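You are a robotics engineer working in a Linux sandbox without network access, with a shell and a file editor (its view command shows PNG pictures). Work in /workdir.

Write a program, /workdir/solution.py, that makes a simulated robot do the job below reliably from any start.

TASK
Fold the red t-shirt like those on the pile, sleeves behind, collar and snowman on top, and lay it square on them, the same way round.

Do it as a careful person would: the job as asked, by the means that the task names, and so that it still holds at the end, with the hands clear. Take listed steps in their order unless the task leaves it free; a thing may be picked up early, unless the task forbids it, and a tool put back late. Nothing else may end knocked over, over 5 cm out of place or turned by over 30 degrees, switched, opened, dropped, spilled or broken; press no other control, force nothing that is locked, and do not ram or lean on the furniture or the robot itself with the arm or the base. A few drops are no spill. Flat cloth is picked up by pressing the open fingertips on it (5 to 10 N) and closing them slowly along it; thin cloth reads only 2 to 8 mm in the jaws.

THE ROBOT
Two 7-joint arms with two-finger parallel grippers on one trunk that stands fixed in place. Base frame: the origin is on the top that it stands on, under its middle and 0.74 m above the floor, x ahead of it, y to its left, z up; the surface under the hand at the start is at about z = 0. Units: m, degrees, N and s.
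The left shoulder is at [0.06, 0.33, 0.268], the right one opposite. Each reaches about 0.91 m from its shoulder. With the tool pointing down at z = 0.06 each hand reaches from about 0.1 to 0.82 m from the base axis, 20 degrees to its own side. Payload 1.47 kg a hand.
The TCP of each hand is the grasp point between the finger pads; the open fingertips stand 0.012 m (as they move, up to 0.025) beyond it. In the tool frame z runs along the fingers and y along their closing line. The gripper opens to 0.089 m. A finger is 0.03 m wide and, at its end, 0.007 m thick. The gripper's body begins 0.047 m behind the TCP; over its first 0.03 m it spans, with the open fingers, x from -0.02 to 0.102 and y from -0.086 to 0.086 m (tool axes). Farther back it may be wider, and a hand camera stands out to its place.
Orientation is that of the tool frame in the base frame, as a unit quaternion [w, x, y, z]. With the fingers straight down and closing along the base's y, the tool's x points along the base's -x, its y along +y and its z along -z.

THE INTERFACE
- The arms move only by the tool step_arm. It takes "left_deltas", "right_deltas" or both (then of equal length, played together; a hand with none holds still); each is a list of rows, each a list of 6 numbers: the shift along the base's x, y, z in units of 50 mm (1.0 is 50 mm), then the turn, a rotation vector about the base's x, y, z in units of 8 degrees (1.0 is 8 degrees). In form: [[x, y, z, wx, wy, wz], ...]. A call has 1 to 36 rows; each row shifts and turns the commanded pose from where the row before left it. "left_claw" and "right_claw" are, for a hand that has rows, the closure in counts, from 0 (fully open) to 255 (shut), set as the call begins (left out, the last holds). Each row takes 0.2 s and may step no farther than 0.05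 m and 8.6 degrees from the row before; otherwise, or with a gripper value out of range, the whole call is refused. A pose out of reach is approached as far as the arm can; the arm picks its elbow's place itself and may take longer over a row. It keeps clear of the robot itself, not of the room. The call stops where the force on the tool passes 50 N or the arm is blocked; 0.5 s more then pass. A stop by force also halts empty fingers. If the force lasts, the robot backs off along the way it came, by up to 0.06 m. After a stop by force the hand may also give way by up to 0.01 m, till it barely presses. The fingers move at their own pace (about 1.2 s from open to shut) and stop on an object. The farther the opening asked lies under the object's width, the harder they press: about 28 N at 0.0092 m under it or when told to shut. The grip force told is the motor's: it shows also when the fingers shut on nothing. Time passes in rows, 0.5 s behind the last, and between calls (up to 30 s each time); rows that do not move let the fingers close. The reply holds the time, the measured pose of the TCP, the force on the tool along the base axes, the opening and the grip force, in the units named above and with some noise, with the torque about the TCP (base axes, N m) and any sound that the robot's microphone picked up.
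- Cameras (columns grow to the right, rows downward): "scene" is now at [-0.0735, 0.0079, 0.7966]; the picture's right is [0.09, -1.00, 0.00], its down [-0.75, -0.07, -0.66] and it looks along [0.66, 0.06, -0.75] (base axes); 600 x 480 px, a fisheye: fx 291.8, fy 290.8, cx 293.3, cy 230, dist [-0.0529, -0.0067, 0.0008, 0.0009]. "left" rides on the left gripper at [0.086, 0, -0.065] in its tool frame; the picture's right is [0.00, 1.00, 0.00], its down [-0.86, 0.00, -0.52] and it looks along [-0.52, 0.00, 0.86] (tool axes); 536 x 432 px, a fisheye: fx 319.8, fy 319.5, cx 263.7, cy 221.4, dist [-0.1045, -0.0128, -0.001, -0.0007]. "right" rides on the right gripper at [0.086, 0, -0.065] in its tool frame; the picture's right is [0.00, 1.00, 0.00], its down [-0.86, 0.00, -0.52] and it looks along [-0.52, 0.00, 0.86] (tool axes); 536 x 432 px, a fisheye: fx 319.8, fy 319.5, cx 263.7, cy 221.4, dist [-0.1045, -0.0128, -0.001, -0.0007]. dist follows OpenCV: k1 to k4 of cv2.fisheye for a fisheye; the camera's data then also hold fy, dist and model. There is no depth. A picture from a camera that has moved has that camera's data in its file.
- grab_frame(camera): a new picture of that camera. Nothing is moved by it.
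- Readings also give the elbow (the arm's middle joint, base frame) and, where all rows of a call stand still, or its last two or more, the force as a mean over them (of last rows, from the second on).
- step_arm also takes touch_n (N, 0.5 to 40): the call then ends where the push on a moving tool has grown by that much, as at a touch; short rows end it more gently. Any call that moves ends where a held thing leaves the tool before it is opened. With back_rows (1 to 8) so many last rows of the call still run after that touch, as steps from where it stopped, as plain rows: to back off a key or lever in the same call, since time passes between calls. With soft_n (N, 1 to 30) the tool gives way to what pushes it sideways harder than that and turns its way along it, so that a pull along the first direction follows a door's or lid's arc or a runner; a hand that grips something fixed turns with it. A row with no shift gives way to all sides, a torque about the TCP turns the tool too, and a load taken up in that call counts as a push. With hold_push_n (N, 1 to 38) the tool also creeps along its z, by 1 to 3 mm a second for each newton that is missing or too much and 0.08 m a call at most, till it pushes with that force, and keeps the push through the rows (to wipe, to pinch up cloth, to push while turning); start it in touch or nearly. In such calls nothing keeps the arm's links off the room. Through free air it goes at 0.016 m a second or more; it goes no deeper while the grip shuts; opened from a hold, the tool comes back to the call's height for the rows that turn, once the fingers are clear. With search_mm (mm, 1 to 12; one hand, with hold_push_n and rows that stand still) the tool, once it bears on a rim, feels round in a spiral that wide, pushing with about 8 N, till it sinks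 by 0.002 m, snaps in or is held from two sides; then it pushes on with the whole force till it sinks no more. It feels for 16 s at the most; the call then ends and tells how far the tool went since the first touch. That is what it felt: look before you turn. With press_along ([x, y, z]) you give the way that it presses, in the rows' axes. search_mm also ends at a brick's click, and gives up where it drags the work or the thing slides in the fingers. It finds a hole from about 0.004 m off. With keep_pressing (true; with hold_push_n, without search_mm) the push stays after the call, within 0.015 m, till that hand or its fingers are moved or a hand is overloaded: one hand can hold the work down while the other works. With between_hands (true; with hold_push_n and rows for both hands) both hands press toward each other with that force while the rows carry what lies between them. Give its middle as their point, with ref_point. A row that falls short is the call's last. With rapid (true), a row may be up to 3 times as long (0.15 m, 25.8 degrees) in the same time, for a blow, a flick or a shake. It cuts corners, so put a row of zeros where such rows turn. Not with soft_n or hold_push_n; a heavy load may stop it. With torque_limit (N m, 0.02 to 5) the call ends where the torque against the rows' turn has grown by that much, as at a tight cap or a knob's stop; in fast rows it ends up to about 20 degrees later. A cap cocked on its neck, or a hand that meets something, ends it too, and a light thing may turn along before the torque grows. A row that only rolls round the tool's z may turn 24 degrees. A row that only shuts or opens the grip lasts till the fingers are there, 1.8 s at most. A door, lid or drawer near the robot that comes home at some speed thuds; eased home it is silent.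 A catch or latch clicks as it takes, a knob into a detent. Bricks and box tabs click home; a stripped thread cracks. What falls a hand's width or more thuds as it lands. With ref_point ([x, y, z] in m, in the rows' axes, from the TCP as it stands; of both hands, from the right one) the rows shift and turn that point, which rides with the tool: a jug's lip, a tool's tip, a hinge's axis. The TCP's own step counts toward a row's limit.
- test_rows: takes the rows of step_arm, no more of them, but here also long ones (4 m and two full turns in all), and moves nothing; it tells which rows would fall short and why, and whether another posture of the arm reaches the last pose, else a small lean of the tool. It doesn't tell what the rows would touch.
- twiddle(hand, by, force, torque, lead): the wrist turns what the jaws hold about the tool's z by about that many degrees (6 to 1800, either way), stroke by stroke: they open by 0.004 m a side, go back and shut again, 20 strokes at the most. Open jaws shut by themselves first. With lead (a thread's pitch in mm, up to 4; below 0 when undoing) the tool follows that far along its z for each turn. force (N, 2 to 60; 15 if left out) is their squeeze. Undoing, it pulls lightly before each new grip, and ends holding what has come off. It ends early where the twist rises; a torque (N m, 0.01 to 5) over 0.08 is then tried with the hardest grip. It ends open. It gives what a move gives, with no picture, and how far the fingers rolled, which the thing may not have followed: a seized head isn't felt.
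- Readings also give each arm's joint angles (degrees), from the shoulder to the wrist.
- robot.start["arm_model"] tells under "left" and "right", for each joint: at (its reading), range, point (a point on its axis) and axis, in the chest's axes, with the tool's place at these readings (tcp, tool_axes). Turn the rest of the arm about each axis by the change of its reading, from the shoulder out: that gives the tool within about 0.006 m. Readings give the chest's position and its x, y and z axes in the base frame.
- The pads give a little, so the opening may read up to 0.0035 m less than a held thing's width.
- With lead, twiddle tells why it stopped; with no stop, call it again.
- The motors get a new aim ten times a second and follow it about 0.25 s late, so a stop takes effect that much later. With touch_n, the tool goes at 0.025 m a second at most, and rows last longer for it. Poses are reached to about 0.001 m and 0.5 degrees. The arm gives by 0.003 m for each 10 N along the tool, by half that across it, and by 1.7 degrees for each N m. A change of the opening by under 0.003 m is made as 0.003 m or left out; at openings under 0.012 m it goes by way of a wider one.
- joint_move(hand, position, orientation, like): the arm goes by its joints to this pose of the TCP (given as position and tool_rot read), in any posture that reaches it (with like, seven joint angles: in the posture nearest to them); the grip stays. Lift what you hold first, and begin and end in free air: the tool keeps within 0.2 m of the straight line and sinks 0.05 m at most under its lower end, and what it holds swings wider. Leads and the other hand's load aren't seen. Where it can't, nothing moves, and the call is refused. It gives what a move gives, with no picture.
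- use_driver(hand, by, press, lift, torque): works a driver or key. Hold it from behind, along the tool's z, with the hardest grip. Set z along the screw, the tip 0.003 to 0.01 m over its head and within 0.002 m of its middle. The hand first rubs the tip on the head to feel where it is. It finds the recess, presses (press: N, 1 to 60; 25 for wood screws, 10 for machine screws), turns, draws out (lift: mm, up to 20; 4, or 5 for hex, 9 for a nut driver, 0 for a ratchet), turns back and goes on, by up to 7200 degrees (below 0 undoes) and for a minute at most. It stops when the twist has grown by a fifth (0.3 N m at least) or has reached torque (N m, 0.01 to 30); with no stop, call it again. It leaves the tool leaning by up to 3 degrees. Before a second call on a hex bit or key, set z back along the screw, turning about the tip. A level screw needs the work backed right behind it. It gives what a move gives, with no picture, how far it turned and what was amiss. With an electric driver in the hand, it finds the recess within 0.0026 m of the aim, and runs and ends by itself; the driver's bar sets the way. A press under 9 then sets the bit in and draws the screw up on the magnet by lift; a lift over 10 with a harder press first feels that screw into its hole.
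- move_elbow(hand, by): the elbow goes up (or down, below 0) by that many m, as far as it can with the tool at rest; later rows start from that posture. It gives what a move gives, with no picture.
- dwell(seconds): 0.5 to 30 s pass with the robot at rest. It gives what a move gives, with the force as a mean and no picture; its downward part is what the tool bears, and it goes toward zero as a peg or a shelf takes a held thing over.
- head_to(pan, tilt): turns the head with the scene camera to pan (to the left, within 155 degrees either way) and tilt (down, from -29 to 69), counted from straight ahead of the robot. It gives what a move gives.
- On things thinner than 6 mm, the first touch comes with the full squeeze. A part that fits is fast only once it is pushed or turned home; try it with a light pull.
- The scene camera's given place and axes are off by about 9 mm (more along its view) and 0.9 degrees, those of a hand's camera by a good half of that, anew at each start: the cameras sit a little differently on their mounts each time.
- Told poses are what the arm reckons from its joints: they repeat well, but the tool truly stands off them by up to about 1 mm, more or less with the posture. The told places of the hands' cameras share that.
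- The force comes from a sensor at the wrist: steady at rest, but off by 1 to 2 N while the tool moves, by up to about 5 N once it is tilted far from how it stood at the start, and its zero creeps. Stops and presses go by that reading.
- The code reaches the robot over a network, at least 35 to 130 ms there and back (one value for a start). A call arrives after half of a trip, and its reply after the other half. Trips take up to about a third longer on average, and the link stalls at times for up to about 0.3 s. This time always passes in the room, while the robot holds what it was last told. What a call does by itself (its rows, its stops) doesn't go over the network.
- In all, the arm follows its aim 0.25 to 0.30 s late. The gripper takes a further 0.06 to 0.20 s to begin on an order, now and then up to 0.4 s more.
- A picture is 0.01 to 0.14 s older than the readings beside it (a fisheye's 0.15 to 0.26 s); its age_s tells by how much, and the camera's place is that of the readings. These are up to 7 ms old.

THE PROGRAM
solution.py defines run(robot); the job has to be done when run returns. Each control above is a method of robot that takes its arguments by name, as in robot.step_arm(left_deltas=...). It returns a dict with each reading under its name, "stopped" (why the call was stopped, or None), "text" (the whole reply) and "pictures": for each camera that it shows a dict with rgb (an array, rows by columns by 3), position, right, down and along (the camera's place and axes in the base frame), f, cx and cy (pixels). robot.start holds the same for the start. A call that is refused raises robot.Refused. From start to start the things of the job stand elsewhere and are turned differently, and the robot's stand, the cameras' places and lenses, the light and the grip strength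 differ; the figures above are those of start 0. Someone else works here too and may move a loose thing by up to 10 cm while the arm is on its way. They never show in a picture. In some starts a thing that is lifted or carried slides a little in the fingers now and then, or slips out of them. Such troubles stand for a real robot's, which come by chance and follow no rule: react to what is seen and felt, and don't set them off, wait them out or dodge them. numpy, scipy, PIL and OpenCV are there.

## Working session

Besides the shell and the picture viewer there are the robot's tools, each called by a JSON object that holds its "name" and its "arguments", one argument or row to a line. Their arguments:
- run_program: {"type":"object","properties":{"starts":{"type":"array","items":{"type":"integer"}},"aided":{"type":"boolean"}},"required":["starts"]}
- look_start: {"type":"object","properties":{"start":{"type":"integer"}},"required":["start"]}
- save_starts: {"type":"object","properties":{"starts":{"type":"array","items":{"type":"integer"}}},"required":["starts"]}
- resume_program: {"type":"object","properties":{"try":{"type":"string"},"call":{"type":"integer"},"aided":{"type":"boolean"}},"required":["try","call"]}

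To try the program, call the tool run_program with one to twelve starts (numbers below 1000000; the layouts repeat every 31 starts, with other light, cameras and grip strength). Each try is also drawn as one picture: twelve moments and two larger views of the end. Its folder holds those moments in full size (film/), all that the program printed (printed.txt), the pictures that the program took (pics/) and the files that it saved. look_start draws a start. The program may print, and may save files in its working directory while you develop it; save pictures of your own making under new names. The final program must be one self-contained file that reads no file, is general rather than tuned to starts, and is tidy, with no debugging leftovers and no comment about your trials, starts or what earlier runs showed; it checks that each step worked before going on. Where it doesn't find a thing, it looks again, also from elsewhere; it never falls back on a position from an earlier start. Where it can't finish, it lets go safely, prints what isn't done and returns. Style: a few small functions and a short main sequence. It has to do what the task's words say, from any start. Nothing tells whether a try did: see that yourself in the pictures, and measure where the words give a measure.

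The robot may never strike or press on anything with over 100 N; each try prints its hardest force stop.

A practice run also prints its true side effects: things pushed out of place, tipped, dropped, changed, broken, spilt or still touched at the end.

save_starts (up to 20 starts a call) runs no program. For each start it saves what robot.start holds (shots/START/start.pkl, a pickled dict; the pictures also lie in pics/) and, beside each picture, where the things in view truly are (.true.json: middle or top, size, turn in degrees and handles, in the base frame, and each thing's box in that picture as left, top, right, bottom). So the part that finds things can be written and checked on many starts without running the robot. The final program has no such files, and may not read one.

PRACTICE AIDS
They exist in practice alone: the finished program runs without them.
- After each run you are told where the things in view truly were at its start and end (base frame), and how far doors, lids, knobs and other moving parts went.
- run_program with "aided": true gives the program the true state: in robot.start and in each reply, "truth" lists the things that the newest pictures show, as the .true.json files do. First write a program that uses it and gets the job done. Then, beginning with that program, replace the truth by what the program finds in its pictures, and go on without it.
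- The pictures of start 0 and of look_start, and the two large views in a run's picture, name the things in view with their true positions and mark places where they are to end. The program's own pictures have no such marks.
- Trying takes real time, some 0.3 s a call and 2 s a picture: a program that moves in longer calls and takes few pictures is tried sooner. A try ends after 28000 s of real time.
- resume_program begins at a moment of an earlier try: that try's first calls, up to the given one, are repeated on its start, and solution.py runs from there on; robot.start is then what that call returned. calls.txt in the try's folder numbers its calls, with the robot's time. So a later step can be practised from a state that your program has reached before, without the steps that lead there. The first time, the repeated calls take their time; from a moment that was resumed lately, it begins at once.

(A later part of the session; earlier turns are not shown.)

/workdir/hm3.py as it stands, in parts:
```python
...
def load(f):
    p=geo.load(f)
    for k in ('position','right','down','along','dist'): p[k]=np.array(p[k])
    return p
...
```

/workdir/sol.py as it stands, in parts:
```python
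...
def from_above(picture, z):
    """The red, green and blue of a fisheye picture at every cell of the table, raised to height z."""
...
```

{"name": "run_program", "arguments": {
  "starts": [1200,1203,1206,1209,1212,1215,1218,1221,1224,1227,1230]
}}

```text
start 1200: the program ran to its end; ended at 132 s after 72 calls; force stops 0; side effects: none; picture: runs/078_start1200/film.png
truly, at the start (base frame, m): red t-shirt middle [0.255, -0.03, 0.002], its own corners (two of the hem, then the upper outer ends) [[0.473, -0.163, 0.002], [0.446, 0.137, 0.003], [0.134, 0.19, 0.003], [0.174, -0.269, 0.003]], the middle of its top edge [0.076, -0.046, 0.002], 100% lying open; yarn peg middle [0.253, -0.52, 0.065], turned 90.0 degrees; folded red t-shirt middle [0.322, 0.366, 0.051], turned 90.0 degrees; yarn peg middle [0.197, -0.52, 0.065], turned 90.0 degrees; folded red t-shirt middle [0.322, 0.372, 0.03], turned 92.0 degrees; folded red t-shirt middle [0.317, 0.366, 0.01], turned 89.0 degrees; yarn peg middle [0.253, -0.575, 0.065], turned 90.0 degrees; yarn peg middle [0.197, -0.575, 0.065], turned 90.0 degrees
truly, at the end (base frame, m): red t-shirt middle [0.336, 0.368, 0.074], its own corners (two of the hem, then the upper outer ends) [[0.241, 0.35, 0.075], [0.24, 0.382, 0.072], [0.318, 0.312, 0.075], [0.308, 0.429, 0.077]], the middle of its top edge [0.238, 0.366, 0.076], 25% lying open; folded red t-shirt middle [0.323, 0.366, 0.051], turned 91.0 degrees; yarn peg middle [0.253, -0.52, 0.065], turned 90.0 degrees; folded red t-shirt middle [0.323, 0.372, 0.03], turned 92.0 degrees; yarn peg middle [0.197, -0.52, 0.065], turned 90.0 degrees; folded red t-shirt middle [0.318, 0.366, 0.01], turned 89.0 degrees; yarn peg middle [0.253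, -0.575, 0.065], turned 90.0 degrees; yarn peg middle [0.197, -0.575, 0.065], turned 90.0 degrees; peg block middle [0.225, -0.59, 0.015], turned 90.0 degrees; swift arm middle [0.37, -0.63, 0.008], turned 90.0 degrees
Done: the shirt lies folded on the pile.

start 1203: the program ran to its end; ended at 132 s after 72 calls; force stops 0; side effects: none; picture: runs/078_start1203/film.png
truly, at the start (base frame, m): red t-shirt middle [0.255, -0.03, 0.002], its own corners (two of the hem, then the upper outer ends) [[0.473, -0.163, 0.002], [0.446, 0.137, 0.003], [0.134, 0.19, 0.003], [0.174, -0.269, 0.003]], the middle of its top edge [0.076, -0.046, 0.002], 100% lying open; yarn peg middle [0.253, -0.52, 0.065], turned 90.0 degrees; folded red t-shirt middle [0.269, 0.375, 0.051], turned 92.0 degrees; yarn peg middle [0.197, -0.52, 0.065], turned 90.0 degrees; yarn peg middle [0.253, -0.575, 0.065], turned 90.0 degrees; folded red t-shirt middle [0.269, 0.38, 0.03], turned 93.0 degrees; folded red t-shirt middle [0.263, 0.375, 0.01], turned 91.0 degrees; yarn peg middle [0.197, -0.575, 0.065], turned 90.0 degrees; swift arm middle [0.37, -0.63, 0.008], turned 90.0 degrees; peg block middle [0.225, -0.59, 0.015], turned 90.0 degrees
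truly, at the end (base frame, m): red t-shirt middle [0.283, 0.379, 0.074], its own corners (two of the hem, then the upper outer ends) [[0.183, 0.357, 0.07], [0.181, 0.409, 0.073], [0.271, 0.324, 0.072], [0.258, 0.44, 0.081]], the middle of its top edge [0.192, 0.381, 0.076], 24% lying open; folded red t-shirt middle [0.269, 0.375, 0.051], turned 92.0 degrees; yarn peg middle [0.253, -0.52, 0.065], turned 90.0 degrees; folded red t-shirt middle [0.269, 0.38, 0.03], turned 93.0 degrees; yarn peg middle [0.197, -0.52, 0.065], turned 90.0 degrees; folded red t-shirt middle [0.263, 0.375, 0.01], turned 91.0 degrees; yarn peg middle [0.253, -0.575, 0.065], turned 90.0 degrees; yarn peg middle [0.197, -0.575, 0.065], turned 90.0 degrees; peg block middle [0.225, -0.59, 0.015], turned 90.0 degrees; swift arm middle [0.37, -0.63, 0.008], turned 90.0 degrees
Done: the shirt lies folded on the pile.

start 1206: the program ran to its end; ended at 124 s after 72 calls; force stops 0; side effects: none; picture: runs/078_start1206/film.png
truly, at the start (base frame, m): red t-shirt middle [0.255, -0.03, 0.002], its own corners (two of the hem, then the upper outer ends) [[0.473, -0.163, 0.002], [0.446, 0.137, 0.003], [0.134, 0.19, 0.003], [0.174, -0.269, 0.003]], the middle of its top edge [0.076, -0.046, 0.002], 100% lying open; folded red t-shirt middle [0.307, 0.342, 0.051], turned 100.0 degrees; folded red t-shirt middle [0.307, 0.346, 0.03], turned 101.0 degrees; folded red t-shirt middle [0.303, 0.339, 0.01], turned 99.0 degrees; yarn peg middle [0.253, -0.52, 0.065], turned 90.0 degrees; yarn peg middle [0.197, -0.52, 0.065], turned 90.0 degrees; yarn peg middle [0.253, -0.575, 0.065], turned 90.0 degrees
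truly, at the end (base frame, m): red t-shirt middle [0.319, 0.351, 0.076], its own corners (two of the hem, then the upper outer ends) [[0.225, 0.318, 0.075], [0.237, 0.348, 0.074], [0.308, 0.294, 0.071], [0.282, 0.404, 0.086]], the middle of its top edge [0.222, 0.333, 0.078], 26% lying open; folded red t-shirt middle [0.307, 0.342, 0.051], turned 100.0 degrees; yarn peg middle [0.253, -0.52, 0.065], turned 90.0 degrees; folded red t-shirt middle [0.307, 0.346, 0.03], turned 101.0 degrees; yarn peg middle [0.197, -0.52, 0.065], turned 90.0 degrees; folded red t-shirt middle [0.303, 0.339, 0.01], turned 99.0 degrees; yarn peg middle [0.253, -0.575, 0.065], turned 90.0 degrees; yarn peg middle [0.197, -0.575, 0.065], turned 90.0 degrees; peg block middle [0.225, -0.59, 0.015], turned 90.0 degrees; swift arm middle [0.37, -0.63, 0.008], turned 90.0 degrees
Done: the shirt lies folded on the pile.

start 1209: the program ran to its end; ended at 126 s after 72 calls; force stops 0; side effects: none; picture: runs/078_start1209/film.png
truly, at the start (base frame, m): red t-shirt middle [0.255, -0.03, 0.002], its own corners (two of the hem, then the upper outer ends) [[0.473, -0.163, 0.002], [0.446, 0.137, 0.003], [0.134, 0.19, 0.003], [0.174, -0.269, 0.003]], the middle of its top edge [0.076, -0.046, 0.002], 100% lying open; folded red t-shirt middle [0.268, 0.35, 0.051], turned 76.0 degrees; folded red t-shirt middle [0.272, 0.357, 0.03], turned 78.0 degrees; folded red t-shirt middle [0.266, 0.352, 0.01], turned 75.0 degrees; yarn peg middle [0.253, -0.52, 0.065], turned 90.0 degrees; yarn peg middle [0.197, -0.52, 0.065], turned 90.0 degrees; yarn peg middle [0.253, -0.575, 0.065], turned 90.0 degrees; yarn peg middle [0.197, -0.575, 0.065], turned 90.0 degrees
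truly, at the end (base frame, m): red t-shirt middle [0.281, 0.354, 0.075], its own corners (two of the hem, then the upper outer ends) [[0.181, 0.358, 0.07], [0.203, 0.383, 0.079], [0.242, 0.381, 0.067], [0.272, 0.409, 0.083]], the middle of its top edge [0.189, 0.373, 0.075], 25% lying open; folded red t-shirt middle [0.268, 0.35, 0.051], turned 76.0 degrees; yarn peg middle [0.253, -0.52, 0.065], turned 90.0 degrees; folded red t-shirt middle [0.272, 0.357, 0.03], turned 78.0 degrees; yarn peg middle [0.197, -0.52, 0.065], turned 90.0 degrees; folded red t-shirt middle [0.266, 0.352, 0.01], turned 75.0 degrees; yarn peg middle [0.253, -0.575, 0.065], turned 90.0 degrees; yarn peg middle [0.197, -0.575, 0.065], turned 90.0 degrees; peg block middle [0.225, -0.59, 0.015], turned 90.0 degrees; swift arm middle [0.37, -0.63, 0.008], turned 90.0 degrees
Done: the shirt lies folded on the pile.

start 1212: the program ran to its end; ended at 133 s after 72 calls; force stops 0; side effects: none; picture: runs/078_start1212/film.png
truly, at the start (base frame, m): red t-shirt middle [0.255, -0.03, 0.002], its own corners (two of the hem, then the upper outer ends) [[0.473, -0.163, 0.002], [0.446, 0.137, 0.003], [0.134, 0.19, 0.003], [0.174, -0.269, 0.003]], the middle of its top edge [0.076, -0.046, 0.002], 100% lying open; folded red t-shirt middle [0.285, 0.364, 0.051], turned 90.0 degrees; folded red t-shirt middle [0.285, 0.37, 0.03], turned 91.0 degrees; folded red t-shirt middle [0.28, 0.364, 0.01], turned 88.0 degrees; yarn peg middle [0.253, -0.52, 0.065], turned 90.0 degrees; yarn peg middle [0.197, -0.52, 0.065], turned 90.0 degrees; yarn peg middle [0.253, -0.575, 0.065], turned 90.0 degrees
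truly, at the end (base frame, m): red t-shirt middle [0.302, 0.367, 0.073], its own corners (two of the hem, then the upper outer ends) [[0.207, 0.331, 0.07], [0.205, 0.398, 0.071], [0.282, 0.307, 0.072], [0.276, 0.427, 0.082]], the middle of its top edge [0.203, 0.369, 0.069], 26% lying open; folded red t-shirt middle [0.285, 0.364, 0.051], turned 90.0 degrees; yarn peg middle [0.253, -0.52, 0.065], turned 90.0 degrees; folded red t-shirt middle [0.285, 0.37, 0.03], turned 91.0 degrees; yarn peg middle [0.197, -0.52, 0.065], turned 90.0 degrees; folded red t-shirt middle [0.28, 0.364, 0.01], turned 88.0 degrees; yarn peg middle [0.253, -0.575, 0.065], turned 90.0 degrees; yarn peg middle [0.197, -0.575, 0.065], turned 90.0 degrees; peg block middle [0.225, -0.59, 0.015], turned 90.0 degrees; swift arm middle [0.37, -0.63, 0.008], turned 90.0 degrees
Done: the shirt lies folded on the pile.

start 1215: the program ran to its end; ended at 122 s after 72 calls; force stops 0; side effects: none; picture: runs/078_start1215/film.png
truly, at the start (base frame, m): red t-shirt middle [0.255, -0.03, 0.002], its own corners (two of the hem, then the upper outer ends) [[0.473, -0.163, 0.002], [0.446, 0.137, 0.003], [0.134, 0.19, 0.003], [0.174, -0.269, 0.003]], the middle of its top edge [0.076, -0.046, 0.002], 100% lying open; folded red t-shirt middle [0.364, 0.334, 0.051], turned 88.0 degrees; folded red t-shirt middle [0.365, 0.341, 0.03], turned 89.0 degrees; folded red t-shirt middle [0.36, 0.335, 0.01], turned 86.0 degrees; yarn peg middle [0.253, -0.52, 0.065], turned 90.0 degrees; yarn peg middle [0.197, -0.52, 0.065], turned 90.0 degrees
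truly, at the end (base frame, m): red t-shirt middle [0.378, 0.34, 0.075], its own corners (two of the hem, then the upper outer ends) [[0.28, 0.317, 0.073], [0.282, 0.369, 0.07], [0.359, 0.286, 0.074], [0.362, 0.401, 0.081]], the middle of its top edge [0.284, 0.353, 0.07], 24% lying open; folded red t-shirt middle [0.364, 0.334, 0.051], turned 88.0 degrees; yarn peg middle [0.253, -0.52, 0.065], turned 90.0 degrees; folded red t-shirt middle [0.365, 0.341, 0.03], turned 89.0 degrees; yarn peg middle [0.197, -0.52, 0.065], turned 90.0 degrees; folded red t-shirt middle [0.36, 0.335, 0.01], turned 86.0 degrees; yarn peg middle [0.253, -0.575, 0.065], turned 90.0 degrees; yarn peg middle [0.197, -0.575, 0.065], turned 90.0 degrees; peg block middle [0.225, -0.59, 0.015], turned 90.0 degrees; swift arm middle [0.37, -0.63, 0.008], turned 90.0 degrees
Done: the shirt lies folded on the pile.

start 1218: the program ran to its end; ended at 127 s after 72 calls; force stops 0; side effects: none; picture: runs/078_start1218/film.png
truly, at the start (base frame, m): red t-shirt middle [0.255, -0.03, 0.002], its own corners (two of the hem, then the upper outer ends) [[0.473, -0.163, 0.002], [0.446, 0.137, 0.003], [0.134, 0.19, 0.003], [0.174, -0.269, 0.003]], the middle of its top edge [0.076, -0.046, 0.002], 100% lying open; folded red t-shirt middle [0.318, 0.307, 0.051], turned 115.0 degrees; folded red t-shirt middle [0.317, 0.313, 0.03], turned 116.0 degrees; yarn peg middle [0.253, -0.52, 0.065], turned 90.0 degrees; folded red t-shirt middle [0.314, 0.304, 0.01], turned 113.0 degrees; yarn peg middle [0.197, -0.52, 0.065], turned 90.0 degrees; yarn peg middle [0.253, -0.575, 0.065], turned 90.0 degrees
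truly, at the end (base frame, m): red t-shirt middle [0.33, 0.313, 0.075], its own corners (two of the hem, then the upper outer ends) [[0.255, 0.25, 0.071], [0.244, 0.276, 0.075], [0.332, 0.253, 0.07], [0.277, 0.347, 0.078]], the middle of its top edge [0.243, 0.269, 0.076], 26% lying open; folded red t-shirt middle [0.318, 0.307, 0.051], turned 115.0 degrees; yarn peg middle [0.253, -0.52, 0.065], turned 90.0 degrees; folded red t-shirt middle [0.317, 0.313, 0.03], turned 116.0 degrees; yarn peg middle [0.197, -0.52, 0.065], turned 90.0 degrees; folded red t-shirt middle [0.314, 0.304, 0.01], turned 113.0 degrees; yarn peg middle [0.253, -0.575, 0.065], turned 90.0 degrees; yarn peg middle [0.197, -0.575, 0.065], turned 90.0 degrees; peg block middle [0.225, -0.59, 0.015], turned 90.0 degrees; swift arm middle [0.37, -0.63, 0.008], turned 90.0 degrees
Done: the shirt lies folded on the pile.

start 1221: the program ran to its end; ended at 129 s after 72 calls; force stops 0; side effects: none; picture: runs/078_start1221/film.png
truly, at the start (base frame, m): red t-shirt middle [0.255, -0.03, 0.002], its own corners (two of the hem, then the upper outer ends) [[0.473, -0.163, 0.002], [0.446, 0.137, 0.003], [0.134, 0.19, 0.003], [0.174, -0.269, 0.003]], the middle of its top edge [0.076, -0.046, 0.002], 100% lying open; folded red t-shirt middle [0.369, 0.286, 0.051], turned 94.0 degrees; folded red t-shirt middle [0.369, 0.289, 0.03], turned 95.0 degrees; folded red t-shirt middle [0.364, 0.285, 0.01], turned 93.0 degrees; yarn peg middle [0.253, -0.52, 0.065], turned 90.0 degrees; yarn peg middle [0.253, -0.575, 0.065], turned 90.0 degrees; swift arm middle [0.37, -0.63, 0.008], turned 90.0 degrees
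truly, at the end (base frame, m): red t-shirt middle [0.38, 0.295, 0.073], its own corners (two of the hem, then the upper outer ends) [[0.292, 0.275, 0.07], [0.271, 0.341, 0.069], [0.371, 0.233, 0.072], [0.336, 0.342, 0.085]], the middle of its top edge [0.283, 0.294, 0.07], 25% lying open; folded red t-shirt middle [0.369, 0.286, 0.051], turned 94.0 degrees; yarn peg middle [0.253, -0.52, 0.065], turned 90.0 degrees; folded red t-shirt middle [0.369, 0.289, 0.03], turned 95.0 degrees; yarn peg middle [0.197, -0.52, 0.065], turned 90.0 degrees; folded red t-shirt middle [0.364, 0.285, 0.01], turned 93.0 degrees; yarn peg middle [0.253, -0.575, 0.065], turned 90.0 degrees; yarn peg middle [0.197, -0.575, 0.065], turned 90.0 degrees; peg block middle [0.225, -0.59, 0.015], turned 90.0 degrees; swift arm middle [0.37, -0.63, 0.008], turned 90.0 degrees
Done: the shirt lies folded on the pile.

start 1224: the program ran to its end; ended at 132 s after 72 calls; force stops 0; side effects: none; picture: runs/078_start1224/film.png
truly, at the start (base frame, m): red t-shirt middle [0.255, -0.03, 0.002], its own corners (two of the hem, then the upper outer ends) [[0.473, -0.163, 0.002], [0.446, 0.137, 0.003], [0.134, 0.19, 0.003], [0.174, -0.269, 0.003]], the middle of its top edge [0.076, -0.046, 0.002], 100% lying open; yarn peg middle [0.253, -0.52, 0.065], turned 90.0 degrees; yarn peg middle [0.253, -0.575, 0.065], turned 90.0 degrees; yarn peg middle [0.197, -0.52, 0.065], turned 90.0 degrees; swift arm middle [0.37, -0.63, 0.008], turned 90.0 degrees; folded red t-shirt middle [0.285, 0.386, 0.051], turned 98.0 degrees; peg block middle [0.225, -0.59, 0.015], turned 90.0 degrees; folded red t-shirt middle [0.285, 0.39, 0.03], turned 99.0 degrees
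truly, at the end (base frame, m): red t-shirt middle [0.301, 0.39, 0.074], its own corners (two of the hem, then the upper outer ends) [[0.208, 0.367, 0.075], [0.201, 0.401, 0.07], [0.299, 0.332, 0.072], [0.251, 0.434, 0.079]], the middle of its top edge [0.211, 0.365, 0.08], 25% lying open; folded red t-shirt middle [0.285, 0.386, 0.051], turned 98.0 degrees; yarn peg middle [0.253, -0.52, 0.065], turned 90.0 degrees; folded red t-shirt middle [0.285, 0.39, 0.03], turned 99.0 degrees; yarn peg middle [0.197, -0.52, 0.065], turned 90.0 degrees; folded red t-shirt middle [0.28, 0.383, 0.01], turned 97.0 degrees; yarn peg middle [0.253, -0.575, 0.065], turned 90.0 degrees; yarn peg middle [0.197, -0.575, 0.065], turned 90.0 degrees; peg block middle [0.225, -0.59, 0.015], turned 90.0 degrees; swift arm middle [0.37, -0.63, 0.008], turned 90.0 degrees
Done: the shirt lies folded on the pile.

start 1227: the program ran to its end; ended at 127 s after 72 calls; force stops 0; side effects: none; picture: runs/078_start1227/film.png
truly, at the start (base frame, m): red t-shirt middle [0.255, -0.03, 0.002], its own corners (two of the hem, then the upper outer ends) [[0.473, -0.163, 0.002], [0.446, 0.137, 0.003], [0.134, 0.19, 0.003], [0.174, -0.269, 0.003]], the middle of its top edge [0.076, -0.046, 0.002], 100% lying open; folded red t-shirt middle [0.348, 0.279, 0.051], turned 80.0 degrees; folded red t-shirt middle [0.351, 0.286, 0.03], turned 81.0 degrees; folded red t-shirt middle [0.345, 0.281, 0.01], turned 78.0 degrees; yarn peg middle [0.253, -0.52, 0.065], turned 90.0 degrees; yarn peg middle [0.197, -0.52, 0.065], turned 90.0 degrees
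truly, at the end (base frame, m): red t-shirt middle [0.362, 0.283, 0.074], its own corners (two of the hem, then the upper outer ends) [[0.266, 0.263, 0.071], [0.27, 0.317, 0.071], [0.335, 0.242, 0.071], [0.343, 0.344, 0.08]], the middle of its top edge [0.266, 0.308, 0.074], 26% lying open; folded red t-shirt middle [0.348, 0.279, 0.051], turned 80.0 degrees; yarn peg middle [0.253, -0.52, 0.065], turned 90.0 degrees; folded red t-shirt middle [0.351, 0.286, 0.03], turned 81.0 degrees; yarn peg middle [0.197, -0.52, 0.065], turned 90.0 degrees; folded red t-shirt middle [0.345, 0.281, 0.01], turned 78.0 degrees; yarn peg middle [0.253, -0.575, 0.065], turned 90.0 degrees; yarn peg middle [0.197, -0.575, 0.065], turned 90.0 degrees; peg block middle [0.225, -0.59, 0.015], turned 90.0 degrees; swift arm middle [0.37, -0.63, 0.008], turned 90.0 degrees
Done: the shirt lies folded on the pile.

start 1230: the program ran to its end; ended at 129 s after 72 calls; force stops 0; side effects: none; picture: runs/078_start1230/film.png
truly, at the start (base frame, m): red t-shirt middle [0.255, -0.03, 0.002], its own corners (two of the hem, then the upper outer ends) [[0.473, -0.163, 0.002], [0.446, 0.137, 0.003], [0.134, 0.19, 0.003], [0.174, -0.269, 0.003]], the middle of its top edge [0.076, -0.046, 0.002], 100% lying open; folded red t-shirt middle [0.336, 0.277, 0.051], turned 91.0 degrees; folded red t-shirt middle [0.336, 0.282, 0.03], turned 92.0 degrees; folded red t-shirt middle [0.33, 0.277, 0.01], turned 90.0 degrees; yarn peg middle [0.253, -0.52, 0.065], turned 90.0 degrees; yarn peg middle [0.197, -0.52, 0.065], turned 90.0 degrees; yarn peg middle [0.253, -0.575, 0.065], turned 90.0 degrees
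truly, at the end (base frame, m): red t-shirt middle [0.347, 0.283, 0.074], its own corners (two of the hem, then the upper outer ends) [[0.249, 0.272, 0.07], [0.252, 0.308, 0.077], [0.333, 0.225, 0.072], [0.316, 0.347, 0.082]], the middle of its top edge [0.252, 0.28, 0.073], 24% lying open; folded red t-shirt middle [0.336, 0.277, 0.051], turned 91.0 degrees; yarn peg middle [0.253, -0.52, 0.065], turned 90.0 degrees; folded red t-shirt middle [0.336, 0.282, 0.03], turned 92.0 degrees; yarn peg middle [0.197, -0.52, 0.065], turned 90.0 degrees; folded red t-shirt middle [0.33, 0.277, 0.01], turned 90.0 degrees; yarn peg middle [0.253, -0.575, 0.065], turned 90.0 degrees; yarn peg middle [0.197, -0.575, 0.065], turned 90.0 degrees; peg block middle [0.225, -0.59, 0.015], turned 90.0 degrees; swift arm middle [0.37, -0.63, 0.008], turned 90.0 degrees
Done: the shirt lies folded on the pile.
```

```bash
cd /workdir && r=$(ls runs | tail -1 | cut -c1-3); python3 ev2.py $r
```

```text
        left right fold collar dW dL stick fill motif yaw rough
078_1200 -3 -4 7 6 -7 13 3 91 -1 -1 2.6
078_1203 1 -4 5 1 -3 6 4 90 -4 -8 4.0
078_1206 0 -6 7 7 -6 14 3 92 -1 -3 2.7
078_1209 -2 0 4 6 -2 10 8 88 -1 -1 4.0
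078_1212 -2 -1 11 7 -3 18 6 89 3 -2 3.3
078_1215 2 -2 -2 9 0 7 7 89 2 -8 5.2
078_1218 -4 0 7 8 -4 15 4 91 4 1 2.6
078_1221 4 -7 6 7 -3 13 4 89 4 -6 2.7
078_1224 -1 8 9 7 7 16 9 86 0 2 4.1
078_1227 4 1 6 6 5 12 9 87 3 -7 2.7
078_1230 -1 -6 2 8 -7 10 5 90 -2 -6 3.5
078 mean -0.2 -1.9 5.6 6.5 -2.1 12.2 5.6 89.2 0.6 -3.4 3.4 | sd 2.6 4.1 3.3 2.0 4.3 3.5 2.2 1.6 2.6 3.6 0.8 | stick>15: 0 >12: 0 max edge 11
```

View /workdir/tmp/e.png

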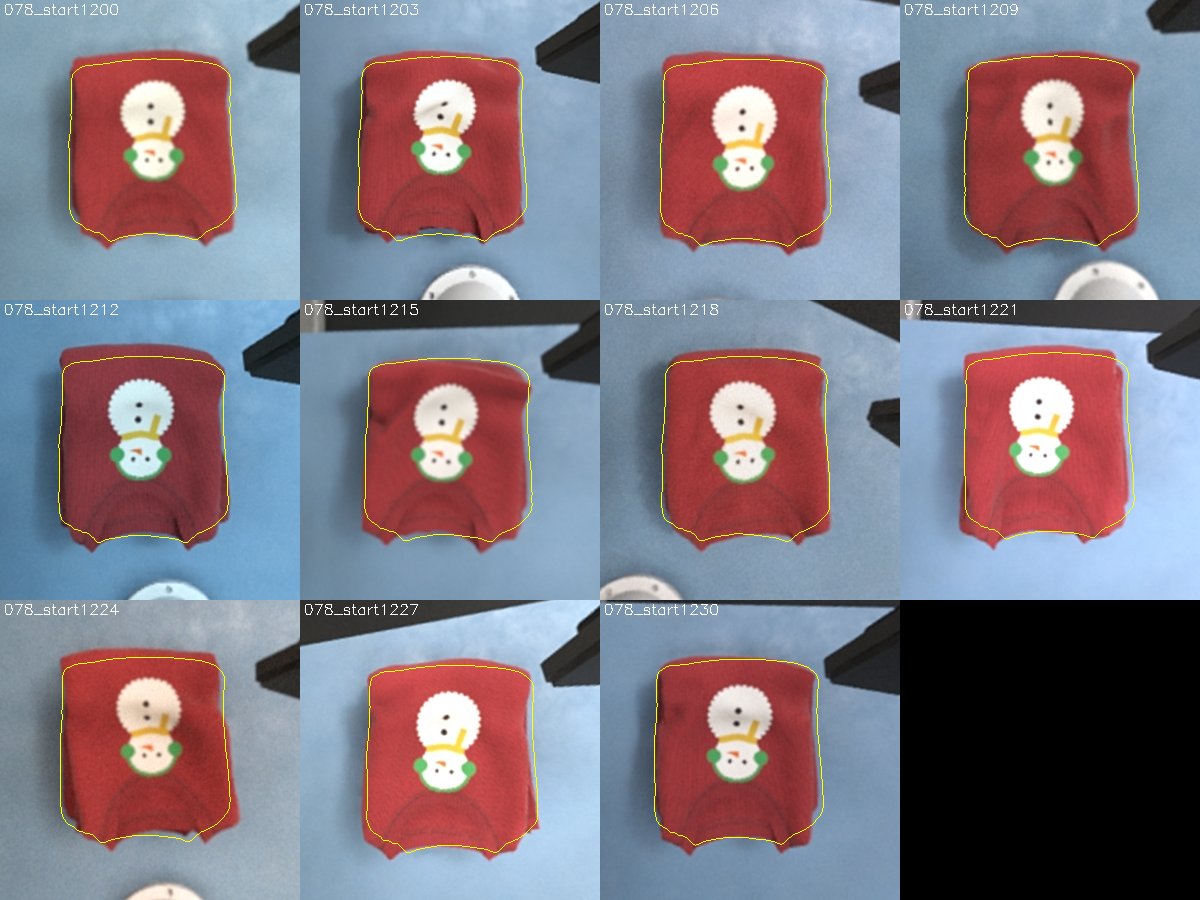

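{"name": "run_program", "arguments": {
  "starts": [1201,1204,1207,1210,1213,1216,1219,1222,1225,1228]
}}

```text
start 1201: the program ran to its end; ended at 133 s after 72 calls; force stops 0; side effects: none; picture: runs/079_start1201/film.png
truly, at the start (base frame, m): red t-shirt middle [0.255, -0.03, 0.002], its own corners (two of the hem, then the upper outer ends) [[0.473, -0.163, 0.002], [0.446, 0.137, 0.003], [0.134, 0.19, 0.003], [0.174, -0.269, 0.003]], the middle of its top edge [0.076, -0.046, 0.002], 100% lying open; folded red t-shirt middle [0.357, 0.366, 0.051], turned 97.0 degrees; folded red t-shirt middle [0.357, 0.37, 0.03], turned 98.0 degrees; folded red t-shirt middle [0.352, 0.363, 0.01], turned 96.0 degrees; yarn peg middle [0.253, -0.52, 0.065], turned 90.0 degrees; yarn peg middle [0.197, -0.52, 0.065], turned 90.0 degrees; yarn peg middle [0.253, -0.575, 0.065], turned 90.0 degrees
truly, at the end (base frame, m): red t-shirt middle [0.369, 0.374, 0.073], its own corners (two of the hem, then the upper outer ends) [[0.284, 0.324, 0.07], [0.274, 0.385, 0.07], [0.35, 0.33, 0.071], [0.334, 0.412, 0.078]], the middle of its top edge [0.272, 0.367, 0.07], 26% lying open; folded red t-shirt middle [0.357, 0.366, 0.051], turned 97.0 degrees; yarn peg middle [0.253, -0.52, 0.065], turned 90.0 degrees; folded red t-shirt middle [0.357, 0.37, 0.03], turned 98.0 degrees; yarn peg middle [0.197, -0.52, 0.065], turned 90.0 degrees; folded red t-shirt middle [0.352, 0.363, 0.01], turned 96.0 degrees; yarn peg middle [0.253, -0.575, 0.065], turned 90.0 degrees; yarn peg middle [0.197, -0.575, 0.065], turned 90.0 degrees; peg block middle [0.225, -0.59, 0.015], turned 90.0 degrees; swift arm middle [0.37, -0.63, 0.008], turned 90.0 degrees
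Done: the shirt lies folded on the pile.

start 1204: the program ran to its end; ended at 132 s after 72 calls; force stops 0; side effects: none; picture: runs/079_start1204/film.png
truly, at the start (base frame, m): red t-shirt middle [0.255, -0.03, 0.002], its own corners (two of the hem, then the upper outer ends) [[0.473, -0.163, 0.002], [0.446, 0.137, 0.003], [0.134, 0.19, 0.003], [0.174, -0.269, 0.003]], the middle of its top edge [0.076, -0.046, 0.002], 100% lying open; folded red t-shirt middle [0.286, 0.363, 0.051], turned 62.0 degrees; folded red t-shirt middle [0.295, 0.369, 0.03], turned 63.0 degrees; folded red t-shirt middle [0.287, 0.365, 0.01], turned 60.0 degrees; yarn peg middle [0.253, -0.52, 0.065], turned 90.0 degrees
truly, at the end (base frame, m): red t-shirt middle [0.301, 0.359, 0.074], its own corners (two of the hem, then the upper outer ends) [[0.21, 0.383, 0.075], [0.229, 0.437, 0.07], [0.257, 0.323, 0.077], [0.301, 0.428, 0.083]], the middle of its top edge [0.219, 0.412, 0.071], 26% lying open; folded red t-shirt middle [0.286, 0.363, 0.051], turned 62.0 degrees; yarn peg middle [0.253, -0.52, 0.065], turned 90.0 degrees; folded red t-shirt middle [0.295, 0.369, 0.03], turned 63.0 degrees; yarn peg middle [0.197, -0.52, 0.065], turned 90.0 degrees; folded red t-shirt middle [0.287, 0.365, 0.01], turned 60.0 degrees; yarn peg middle [0.253, -0.575, 0.065], turned 90.0 degrees; yarn peg middle [0.197, -0.575, 0.065], turned 90.0 degrees; peg block middle [0.225, -0.59, 0.015], turned 90.0 degrees; swift arm middle [0.37, -0.63, 0.008], turned 90.0 degrees
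Done: the shirt lies folded on the pile.

start 1207: the program ran to its end; ended at 127 s after 72 calls; force stops 0; side effects: none; picture: runs/079_start1207/film.png
truly, at the start (base frame, m): red t-shirt middle [0.255, -0.03, 0.002], its own corners (two of the hem, then the upper outer ends) [[0.473, -0.163, 0.002], [0.446, 0.137, 0.003], [0.134, 0.19, 0.003], [0.174, -0.269, 0.003]], the middle of its top edge [0.076, -0.046, 0.002], 100% lying open; yarn peg middle [0.253, -0.52, 0.065], turned 90.0 degrees; folded red t-shirt middle [0.327, 0.375, 0.051], turned 99.0 degrees; yarn peg middle [0.197, -0.52, 0.065], turned 90.0 degrees; folded red t-shirt middle [0.327, 0.379, 0.03], turned 101.0 degrees; folded red t-shirt middle [0.323, 0.372, 0.01], turned 98.0 degrees; yarn peg middle [0.253, -0.575, 0.065], turned 90.0 degrees
truly, at the end (base frame, m): red t-shirt middle [0.342, 0.38, 0.074], its own corners (two of the hem, then the upper outer ends) [[0.262, 0.323, 0.071], [0.234, 0.398, 0.076], [0.329, 0.324, 0.07], [0.304, 0.419, 0.075]], the middle of its top edge [0.251, 0.361, 0.069], 26% lying open; folded red t-shirt middle [0.327, 0.375, 0.051], turned 99.0 degrees; yarn peg middle [0.253, -0.52, 0.065], turned 90.0 degrees; folded red t-shirt middle [0.327, 0.379, 0.03], turned 101.0 degrees; yarn peg middle [0.197, -0.52, 0.065], turned 90.0 degrees; folded red t-shirt middle [0.323, 0.372, 0.01], turned 98.0 degrees; yarn peg middle [0.253, -0.575, 0.065], turned 90.0 degrees; yarn peg middle [0.197, -0.575, 0.065], turned 90.0 degrees; peg block middle [0.225, -0.59, 0.015], turned 90.0 degrees; swift arm middle [0.37, -0.63, 0.008], turned 90.0 degrees
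Done: the shirt lies folded on the pile.

start 1210: the program ran to its end; ended at 131 s after 72 calls; force stops 0; side effects: none; picture: runs/079_start1210/film.png
truly, at the start (base frame, m): red t-shirt middle [0.255, 0.02, 0.002], its own corners (two of the hem, then the upper outer ends) [[0.473, -0.113, 0.002], [0.446, 0.187, 0.003], [0.134, 0.24, 0.003], [0.174, -0.219, 0.003]], the middle of its top edge [0.076, 0.004, 0.002], 100% lying open; folded red t-shirt middle [0.25, 0.424, 0.051], turned 70.0 degrees; folded red t-shirt middle [0.256, 0.431, 0.03], turned 71.0 degrees; folded red t-shirt middle [0.25, 0.427, 0.01], turned 68.0 degrees; yarn peg middle [0.253, -0.47, 0.065], turned 90.0 degrees
truly, at the end (base frame, m): red t-shirt middle [0.264, 0.425, 0.074], its own corners (two of the hem, then the upper outer ends) [[0.17, 0.443, 0.07], [0.182, 0.485, 0.076], [0.234, 0.375, 0.071], [0.254, 0.492, 0.085]], the middle of its top edge [0.172, 0.458, 0.074], 25% lying open; yarn peg middle [0.253, -0.47, 0.065], turned 90.0 degrees; folded red t-shirt middle [0.25, 0.424, 0.051], turned 70.0 degrees; yarn peg middle [0.197, -0.47, 0.065], turned 90.0 degrees; yarn peg middle [0.253, -0.525, 0.065], turned 90.0 degrees; folded red t-shirt middle [0.256, 0.431, 0.03], turned 71.0 degrees; yarn peg middle [0.197, -0.525, 0.065], turned 90.0 degrees; folded red t-shirt middle [0.25, 0.427, 0.01], turned 68.0 degrees; peg block middle [0.225, -0.54, 0.015], turned 90.0 degrees; swift arm middle [0.37, -0.58, 0.008], turned 90.0 degrees
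Done: the shirt lies folded on the pile.

start 1213: the program ran to its end; ended at 127 s after 72 calls; force stops 0; side effects: none; picture: runs/079_start1213/film.png
truly, at the start (base frame, m): red t-shirt middle [0.255, -0.03, 0.002], its own corners (two of the hem, then the upper outer ends) [[0.473, -0.163, 0.002], [0.446, 0.137, 0.003], [0.134, 0.19, 0.003], [0.174, -0.269, 0.003]], the middle of its top edge [0.076, -0.046, 0.002], 100% lying open; folded red t-shirt middle [0.309, 0.38, 0.051], turned 96.0 degrees; folded red t-shirt middle [0.309, 0.384, 0.03], turned 97.0 degrees; folded red t-shirt middle [0.304, 0.377, 0.01], turned 94.0 degrees; yarn peg middle [0.253, -0.52, 0.065], turned 90.0 degrees; yarn peg middle [0.197, -0.52, 0.065], turned 90.0 degrees; yarn peg middle [0.253, -0.575, 0.065], turned 90.0 degrees; yarn peg middle [0.197, -0.575, 0.065], turned 90.0 degrees
truly, at the end (base frame, m): red t-shirt middle [0.325, 0.384, 0.075], its own corners (two of the hem, then the upper outer ends) [[0.234, 0.349, 0.068], [0.236, 0.381, 0.077], [0.308, 0.318, 0.07], [0.296, 0.444, 0.085]], the middle of its top edge [0.228, 0.374, 0.076], 24% lying open; folded red t-shirt middle [0.309, 0.38, 0.051], turned 96.0 degrees; yarn peg middle [0.253, -0.52, 0.065], turned 90.0 degrees; folded red t-shirt middle [0.309, 0.384, 0.03], turned 97.0 degrees; yarn peg middle [0.197, -0.52, 0.065], turned 90.0 degrees; folded red t-shirt middle [0.304, 0.377, 0.01], turned 94.0 degrees; yarn peg middle [0.253, -0.575, 0.065], turned 90.0 degrees; yarn peg middle [0.197, -0.575, 0.065], turned 90.0 degrees; peg block middle [0.225, -0.59, 0.015], turned 90.0 degrees; swift arm middle [0.37, -0.63, 0.008], turned 90.0 degrees
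Done: the shirt lies folded on the pile.

start 1216: the program ran to its end; ended at 127 s after 72 calls; force stops 0; side effects: none; picture: runs/079_start1216/film.png
truly, at the start (base frame, m): red t-shirt middle [0.255, -0.03, 0.002], its own corners (two of the hem, then the upper outer ends) [[0.473, -0.163, 0.002], [0.446, 0.137, 0.003], [0.134, 0.19, 0.003], [0.174, -0.269, 0.003]], the middle of its top edge [0.076, -0.046, 0.002], 100% lying open; folded red t-shirt middle [0.322, 0.289, 0.051], turned 83.0 degrees; folded red t-shirt middle [0.325, 0.296, 0.03], turned 84.0 degrees; folded red t-shirt middle [0.319, 0.29, 0.01], turned 81.0 degrees; yarn peg middle [0.253, -0.52, 0.065], turned 90.0 degrees
truly, at the end (base frame, m): red t-shirt middle [0.334, 0.293, 0.073], its own corners (two of the hem, then the upper outer ends) [[0.234, 0.263, 0.07], [0.244, 0.333, 0.07], [0.288, 0.271, 0.07], [0.309, 0.338, 0.075]], the middle of its top edge [0.241, 0.303, 0.071], 27% lying open; folded red t-shirt middle [0.322, 0.289, 0.051], turned 83.0 degrees; yarn peg middle [0.253, -0.52, 0.065], turned 90.0 degrees; folded red t-shirt middle [0.325, 0.296, 0.03], turned 84.0 degrees; yarn peg middle [0.197, -0.52, 0.065], turned 90.0 degrees; folded red t-shirt middle [0.319, 0.29, 0.01], turned 81.0 degrees; yarn peg middle [0.253, -0.575, 0.065], turned 90.0 degrees; yarn peg middle [0.197, -0.575, 0.065], turned 90.0 degrees; peg block middle [0.225, -0.59, 0.015], turned 90.0 degrees; swift arm middle [0.37, -0.63, 0.008], turned 90.0 degrees
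Done: the shirt lies folded on the pile.

start 1219: the program ran to its end; ended at 130 s after 72 calls; force stops 0; side effects: none; picture: runs/079_start1219/film.png
truly, at the start (base frame, m): red t-shirt middle [0.255, -0.03, 0.002], its own corners (two of the hem, then the upper outer ends) [[0.473, -0.163, 0.002], [0.446, 0.137, 0.003], [0.134, 0.19, 0.003], [0.174, -0.269, 0.003]], the middle of its top edge [0.076, -0.046, 0.002], 100% lying open; folded red t-shirt middle [0.337, 0.364, 0.051], turned 66.0 degrees; folded red t-shirt middle [0.344, 0.37, 0.03], turned 67.0 degrees; folded red t-shirt middle [0.337, 0.367, 0.01], turned 64.0 degrees; yarn peg middle [0.253, -0.52, 0.065], turned 90.0 degrees; yarn peg middle [0.197, -0.52, 0.065], turned 90.0 degrees; yarn peg middle [0.253, -0.575, 0.065], turned 90.0 degrees
truly, at the end (base frame, m): red t-shirt middle [0.351, 0.364, 0.076], its own corners (two of the hem, then the upper outer ends) [[0.26, 0.387, 0.069], [0.272, 0.439, 0.076], [0.312, 0.322, 0.072], [0.348, 0.433, 0.084]], the middle of its top edge [0.265, 0.412, 0.079], 26% lying open; folded red t-shirt middle [0.337, 0.364, 0.051], turned 66.0 degrees; yarn peg middle [0.253, -0.52, 0.065], turned 90.0 degrees; folded red t-shirt middle [0.344, 0.37, 0.03], turned 67.0 degrees; yarn peg middle [0.197, -0.52, 0.065], turned 90.0 degrees; folded red t-shirt middle [0.337, 0.367, 0.01], turned 64.0 degrees; yarn peg middle [0.253, -0.575, 0.065], turned 90.0 degrees; yarn peg middle [0.197, -0.575, 0.065], turned 90.0 degrees; peg block middle [0.225, -0.59, 0.015], turned 90.0 degrees; swift arm middle [0.37, -0.63, 0.008], turned 90.0 degrees
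Done: the shirt lies folded on the pile.

start 1222: the program ran to its end; ended at 136 s after 72 calls; force stops 0; side effects: none; picture: runs/079_start1222/film.png
truly, at the start (base frame, m): red t-shirt middle [0.255, -0.03, 0.002], its own corners (two of the hem, then the upper outer ends) [[0.473, -0.163, 0.002], [0.446, 0.137, 0.003], [0.134, 0.19, 0.003], [0.174, -0.269, 0.003]], the middle of its top edge [0.076, -0.046, 0.002], 100% lying open; folded red t-shirt middle [0.322, 0.348, 0.051], turned 96.0 degrees; folded red t-shirt middle [0.322, 0.351, 0.03], turned 97.0 degrees; folded red t-shirt middle [0.317, 0.345, 0.01], turned 94.0 degrees; yarn peg middle [0.253, -0.52, 0.065], turned 90.0 degrees; yarn peg middle [0.197, -0.52, 0.065], turned 90.0 degrees; yarn peg middle [0.253, -0.575, 0.065], turned 90.0 degrees
truly, at the end (base frame, m): red t-shirt middle [0.335, 0.353, 0.073], its own corners (two of the hem, then the upper outer ends) [[0.243, 0.328, 0.068], [0.239, 0.363, 0.071], [0.323, 0.3, 0.07], [0.288, 0.397, 0.085]], the middle of its top edge [0.241, 0.343, 0.07], 25% lying open; folded red t-shirt middle [0.322, 0.348, 0.051], turned 96.0 degrees; yarn peg middle [0.253, -0.52, 0.065], turned 90.0 degrees; folded red t-shirt middle [0.322, 0.351, 0.03], turned 97.0 degrees; yarn peg middle [0.197, -0.52, 0.065], turned 90.0 degrees; folded red t-shirt middle [0.317, 0.345, 0.01], turned 94.0 degrees; yarn peg middle [0.253, -0.575, 0.065], turned 90.0 degrees; yarn peg middle [0.197, -0.575, 0.065], turned 90.0 degrees; peg block middle [0.225, -0.59, 0.015], turned 90.0 degrees; swift arm middle [0.37, -0.63, 0.008], turned 90.0 degrees
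Done: the shirt lies folded on the pile.

start 1225: the program ran to its end; ended at 136 s after 72 calls; force stops 0; side effects: none; picture: runs/079_start1225/film.png
truly, at the start (base frame, m): red t-shirt middle [0.255, -0.03, 0.002], its own corners (two of the hem, then the upper outer ends) [[0.473, -0.163, 0.002], [0.446, 0.137, 0.003], [0.134, 0.19, 0.003], [0.174, -0.269, 0.003]], the middle of its top edge [0.076, -0.046, 0.002], 100% lying open; folded red t-shirt middle [0.276, 0.336, 0.051], turned 121.0 degrees; folded red t-shirt middle [0.275, 0.346, 0.03], turned 122.0 degrees; folded red t-shirt middle [0.274, 0.337, 0.01], turned 120.0 degrees; yarn peg middle [0.253, -0.52, 0.065], turned 90.0 degrees; yarn peg middle [0.197, -0.52, 0.065], turned 90.0 degrees
truly, at the end (base frame, m): red t-shirt middle [0.284, 0.348, 0.075], its own corners (two of the hem, then the upper outer ends) [[0.223, 0.28, 0.07], [0.185, 0.324, 0.068], [0.292, 0.289, 0.07], [0.235, 0.376, 0.085]], the middle of its top edge [0.199, 0.302, 0.069], 26% lying open; folded red t-shirt middle [0.276, 0.336, 0.051], turned 121.0 degrees; yarn peg middle [0.253, -0.52, 0.065], turned 90.0 degrees; folded red t-shirt middle [0.275, 0.346, 0.03], turned 122.0 degrees; yarn peg middle [0.197, -0.52, 0.065], turned 90.0 degrees; folded red t-shirt middle [0.274, 0.337, 0.01], turned 120.0 degrees; yarn peg middle [0.253, -0.575, 0.065], turned 90.0 degrees; yarn peg middle [0.197, -0.575, 0.065], turned 90.0 degrees; peg block middle [0.225, -0.59, 0.015], turned 90.0 degrees; swift arm middle [0.37, -0.63, 0.008], turned 90.0 degrees
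Done: the shirt lies folded on the pile.

start 1228: the program ran to its end; ended at 126 s after 72 calls; force stops 0; side effects: none; picture: runs/079_start1228/film.png
truly, at the start (base frame, m): red t-shirt middle [0.255, -0.03, 0.002], its own corners (two of the hem, then the upper outer ends) [[0.473, -0.163, 0.002], [0.446, 0.137, 0.003], [0.134, 0.19, 0.003], [0.174, -0.269, 0.003]], the middle of its top edge [0.076, -0.046, 0.002], 100% lying open; folded red t-shirt middle [0.343, 0.379, 0.051], turned 87.0 degrees; folded red t-shirt middle [0.343, 0.386, 0.03], turned 88.0 degrees; folded red t-shirt middle [0.338, 0.38, 0.01], turned 86.0 degrees; yarn peg middle [0.253, -0.52, 0.065], turned 90.0 degrees; yarn peg middle [0.197, -0.52, 0.065], turned 90.0 degrees; yarn peg middle [0.253, -0.575, 0.065], turned 90.0 degrees
truly, at the end (base frame, m): red t-shirt middle [0.358, 0.38, 0.073], its own corners (two of the hem, then the upper outer ends) [[0.26, 0.354, 0.072], [0.263, 0.413, 0.076], [0.335, 0.319, 0.07], [0.337, 0.437, 0.079]], the middle of its top edge [0.264, 0.374, 0.072], 26% lying open; folded red t-shirt middle [0.343, 0.379, 0.051], turned 87.0 degrees; yarn peg middle [0.253, -0.52, 0.065], turned 90.0 degrees; folded red t-shirt middle [0.343, 0.386, 0.03], turned 88.0 degrees; yarn peg middle [0.197, -0.52, 0.065], turned 90.0 degrees; folded red t-shirt middle [0.338, 0.38, 0.01], turned 86.0 degrees; yarn peg middle [0.253, -0.575, 0.065], turned 90.0 degrees; yarn peg middle [0.197, -0.575, 0.065], turned 90.0 degrees; peg block middle [0.225, -0.59, 0.015], turned 90.0 degrees; swift arm middle [0.37, -0.63, 0.008], turned 90.0 degrees
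Done: the shirt lies folded on the pile.
```

```bash
cd /workdir && r=$(ls runs | tail -1 | cut -c1-3); python3 ev2.py $r; python3 - <<'E'
import glob,geo,sol,numpy as np
from scipy import ndimage
out=[]
for d in sorted(glob.glob('runs/0[567][0-9]_start*')):
    fs=sorted(glob.glob(d+'/pics/*left.png')); ss=sorted(glob.glob(d+'/pics/*scene.png'))
    if len(fs)<10 or int(d.split('start')[1])<120: continue
    row=[]
    for f in (fs[3],ss[1]):
        r,g,b=sol.from_above(geo.load(f),0.003); m=ndimage.binary_erosion((r>1.3*g)&(r>1.05*b)&(r>25)&(np.linalg.norm(sol.TABLE-[0.27,0],axis=-1)<0.2),iterations=5)
        row+=[np.percentile((r/np.maximum(g,1))[m],2),np.percentile((r/np.maximum(b,1))[m],2)]
    out.append((d[5:],*row))
A=np.array([o[1:] for o in out]); print(len(A),'min',A.min(0).round(2),'median',np.median(A,0).round(2),[out[i][0] for i in A.argmin(0)])
E
```

```text
        left right fold collar dW dL stick fill motif yaw rough
079_1201 8 -4 1 4 4 5 4 91 2 -6 3.9
079_1204 -2 -3 9 9 -5 18 5 91 -3 -7 2.6
079_1207 0 2 5 8 2 13 6 90 3 1 4.2
079_1210 0 -8 3 9 -8 12 4 91 -2 -4 3.8
079_1213 -3 -6 9 4 -9 13 2 90 0 -4 2.9
079_1216 13 0 4 4 13 8 10 87 -5 -3 2.5
079_1219 0 -6 6 8 -6 14 4 92 3 -5 3.1
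079_1222 -2 -2 5 8 -4 13 4 90 -2 -4 2.8
079_1225 3 -5 3 6 -2 9 4 91 4 -3 3.1
079_1228 -1 -3 10 8 -4 18 2 89 -3 0 4.2
079 mean 1.6 -3.5 5.5 6.8 -1.9 12.3 4.5 90.1 -0.4 -3.5 3.3 | sd 4.8 2.8 2.8 2.0 6.3 3.9 2.2 1.4 2.9 2.4 0.6 | stick>15: 0 >12: 0 max edge 13
97 min [2.13 1.89 2.19 1.97] median [2.53 2.48 2.47 2.39] ['078_start1212', '078_start1212', '079_start1222', '079_start1222']
```

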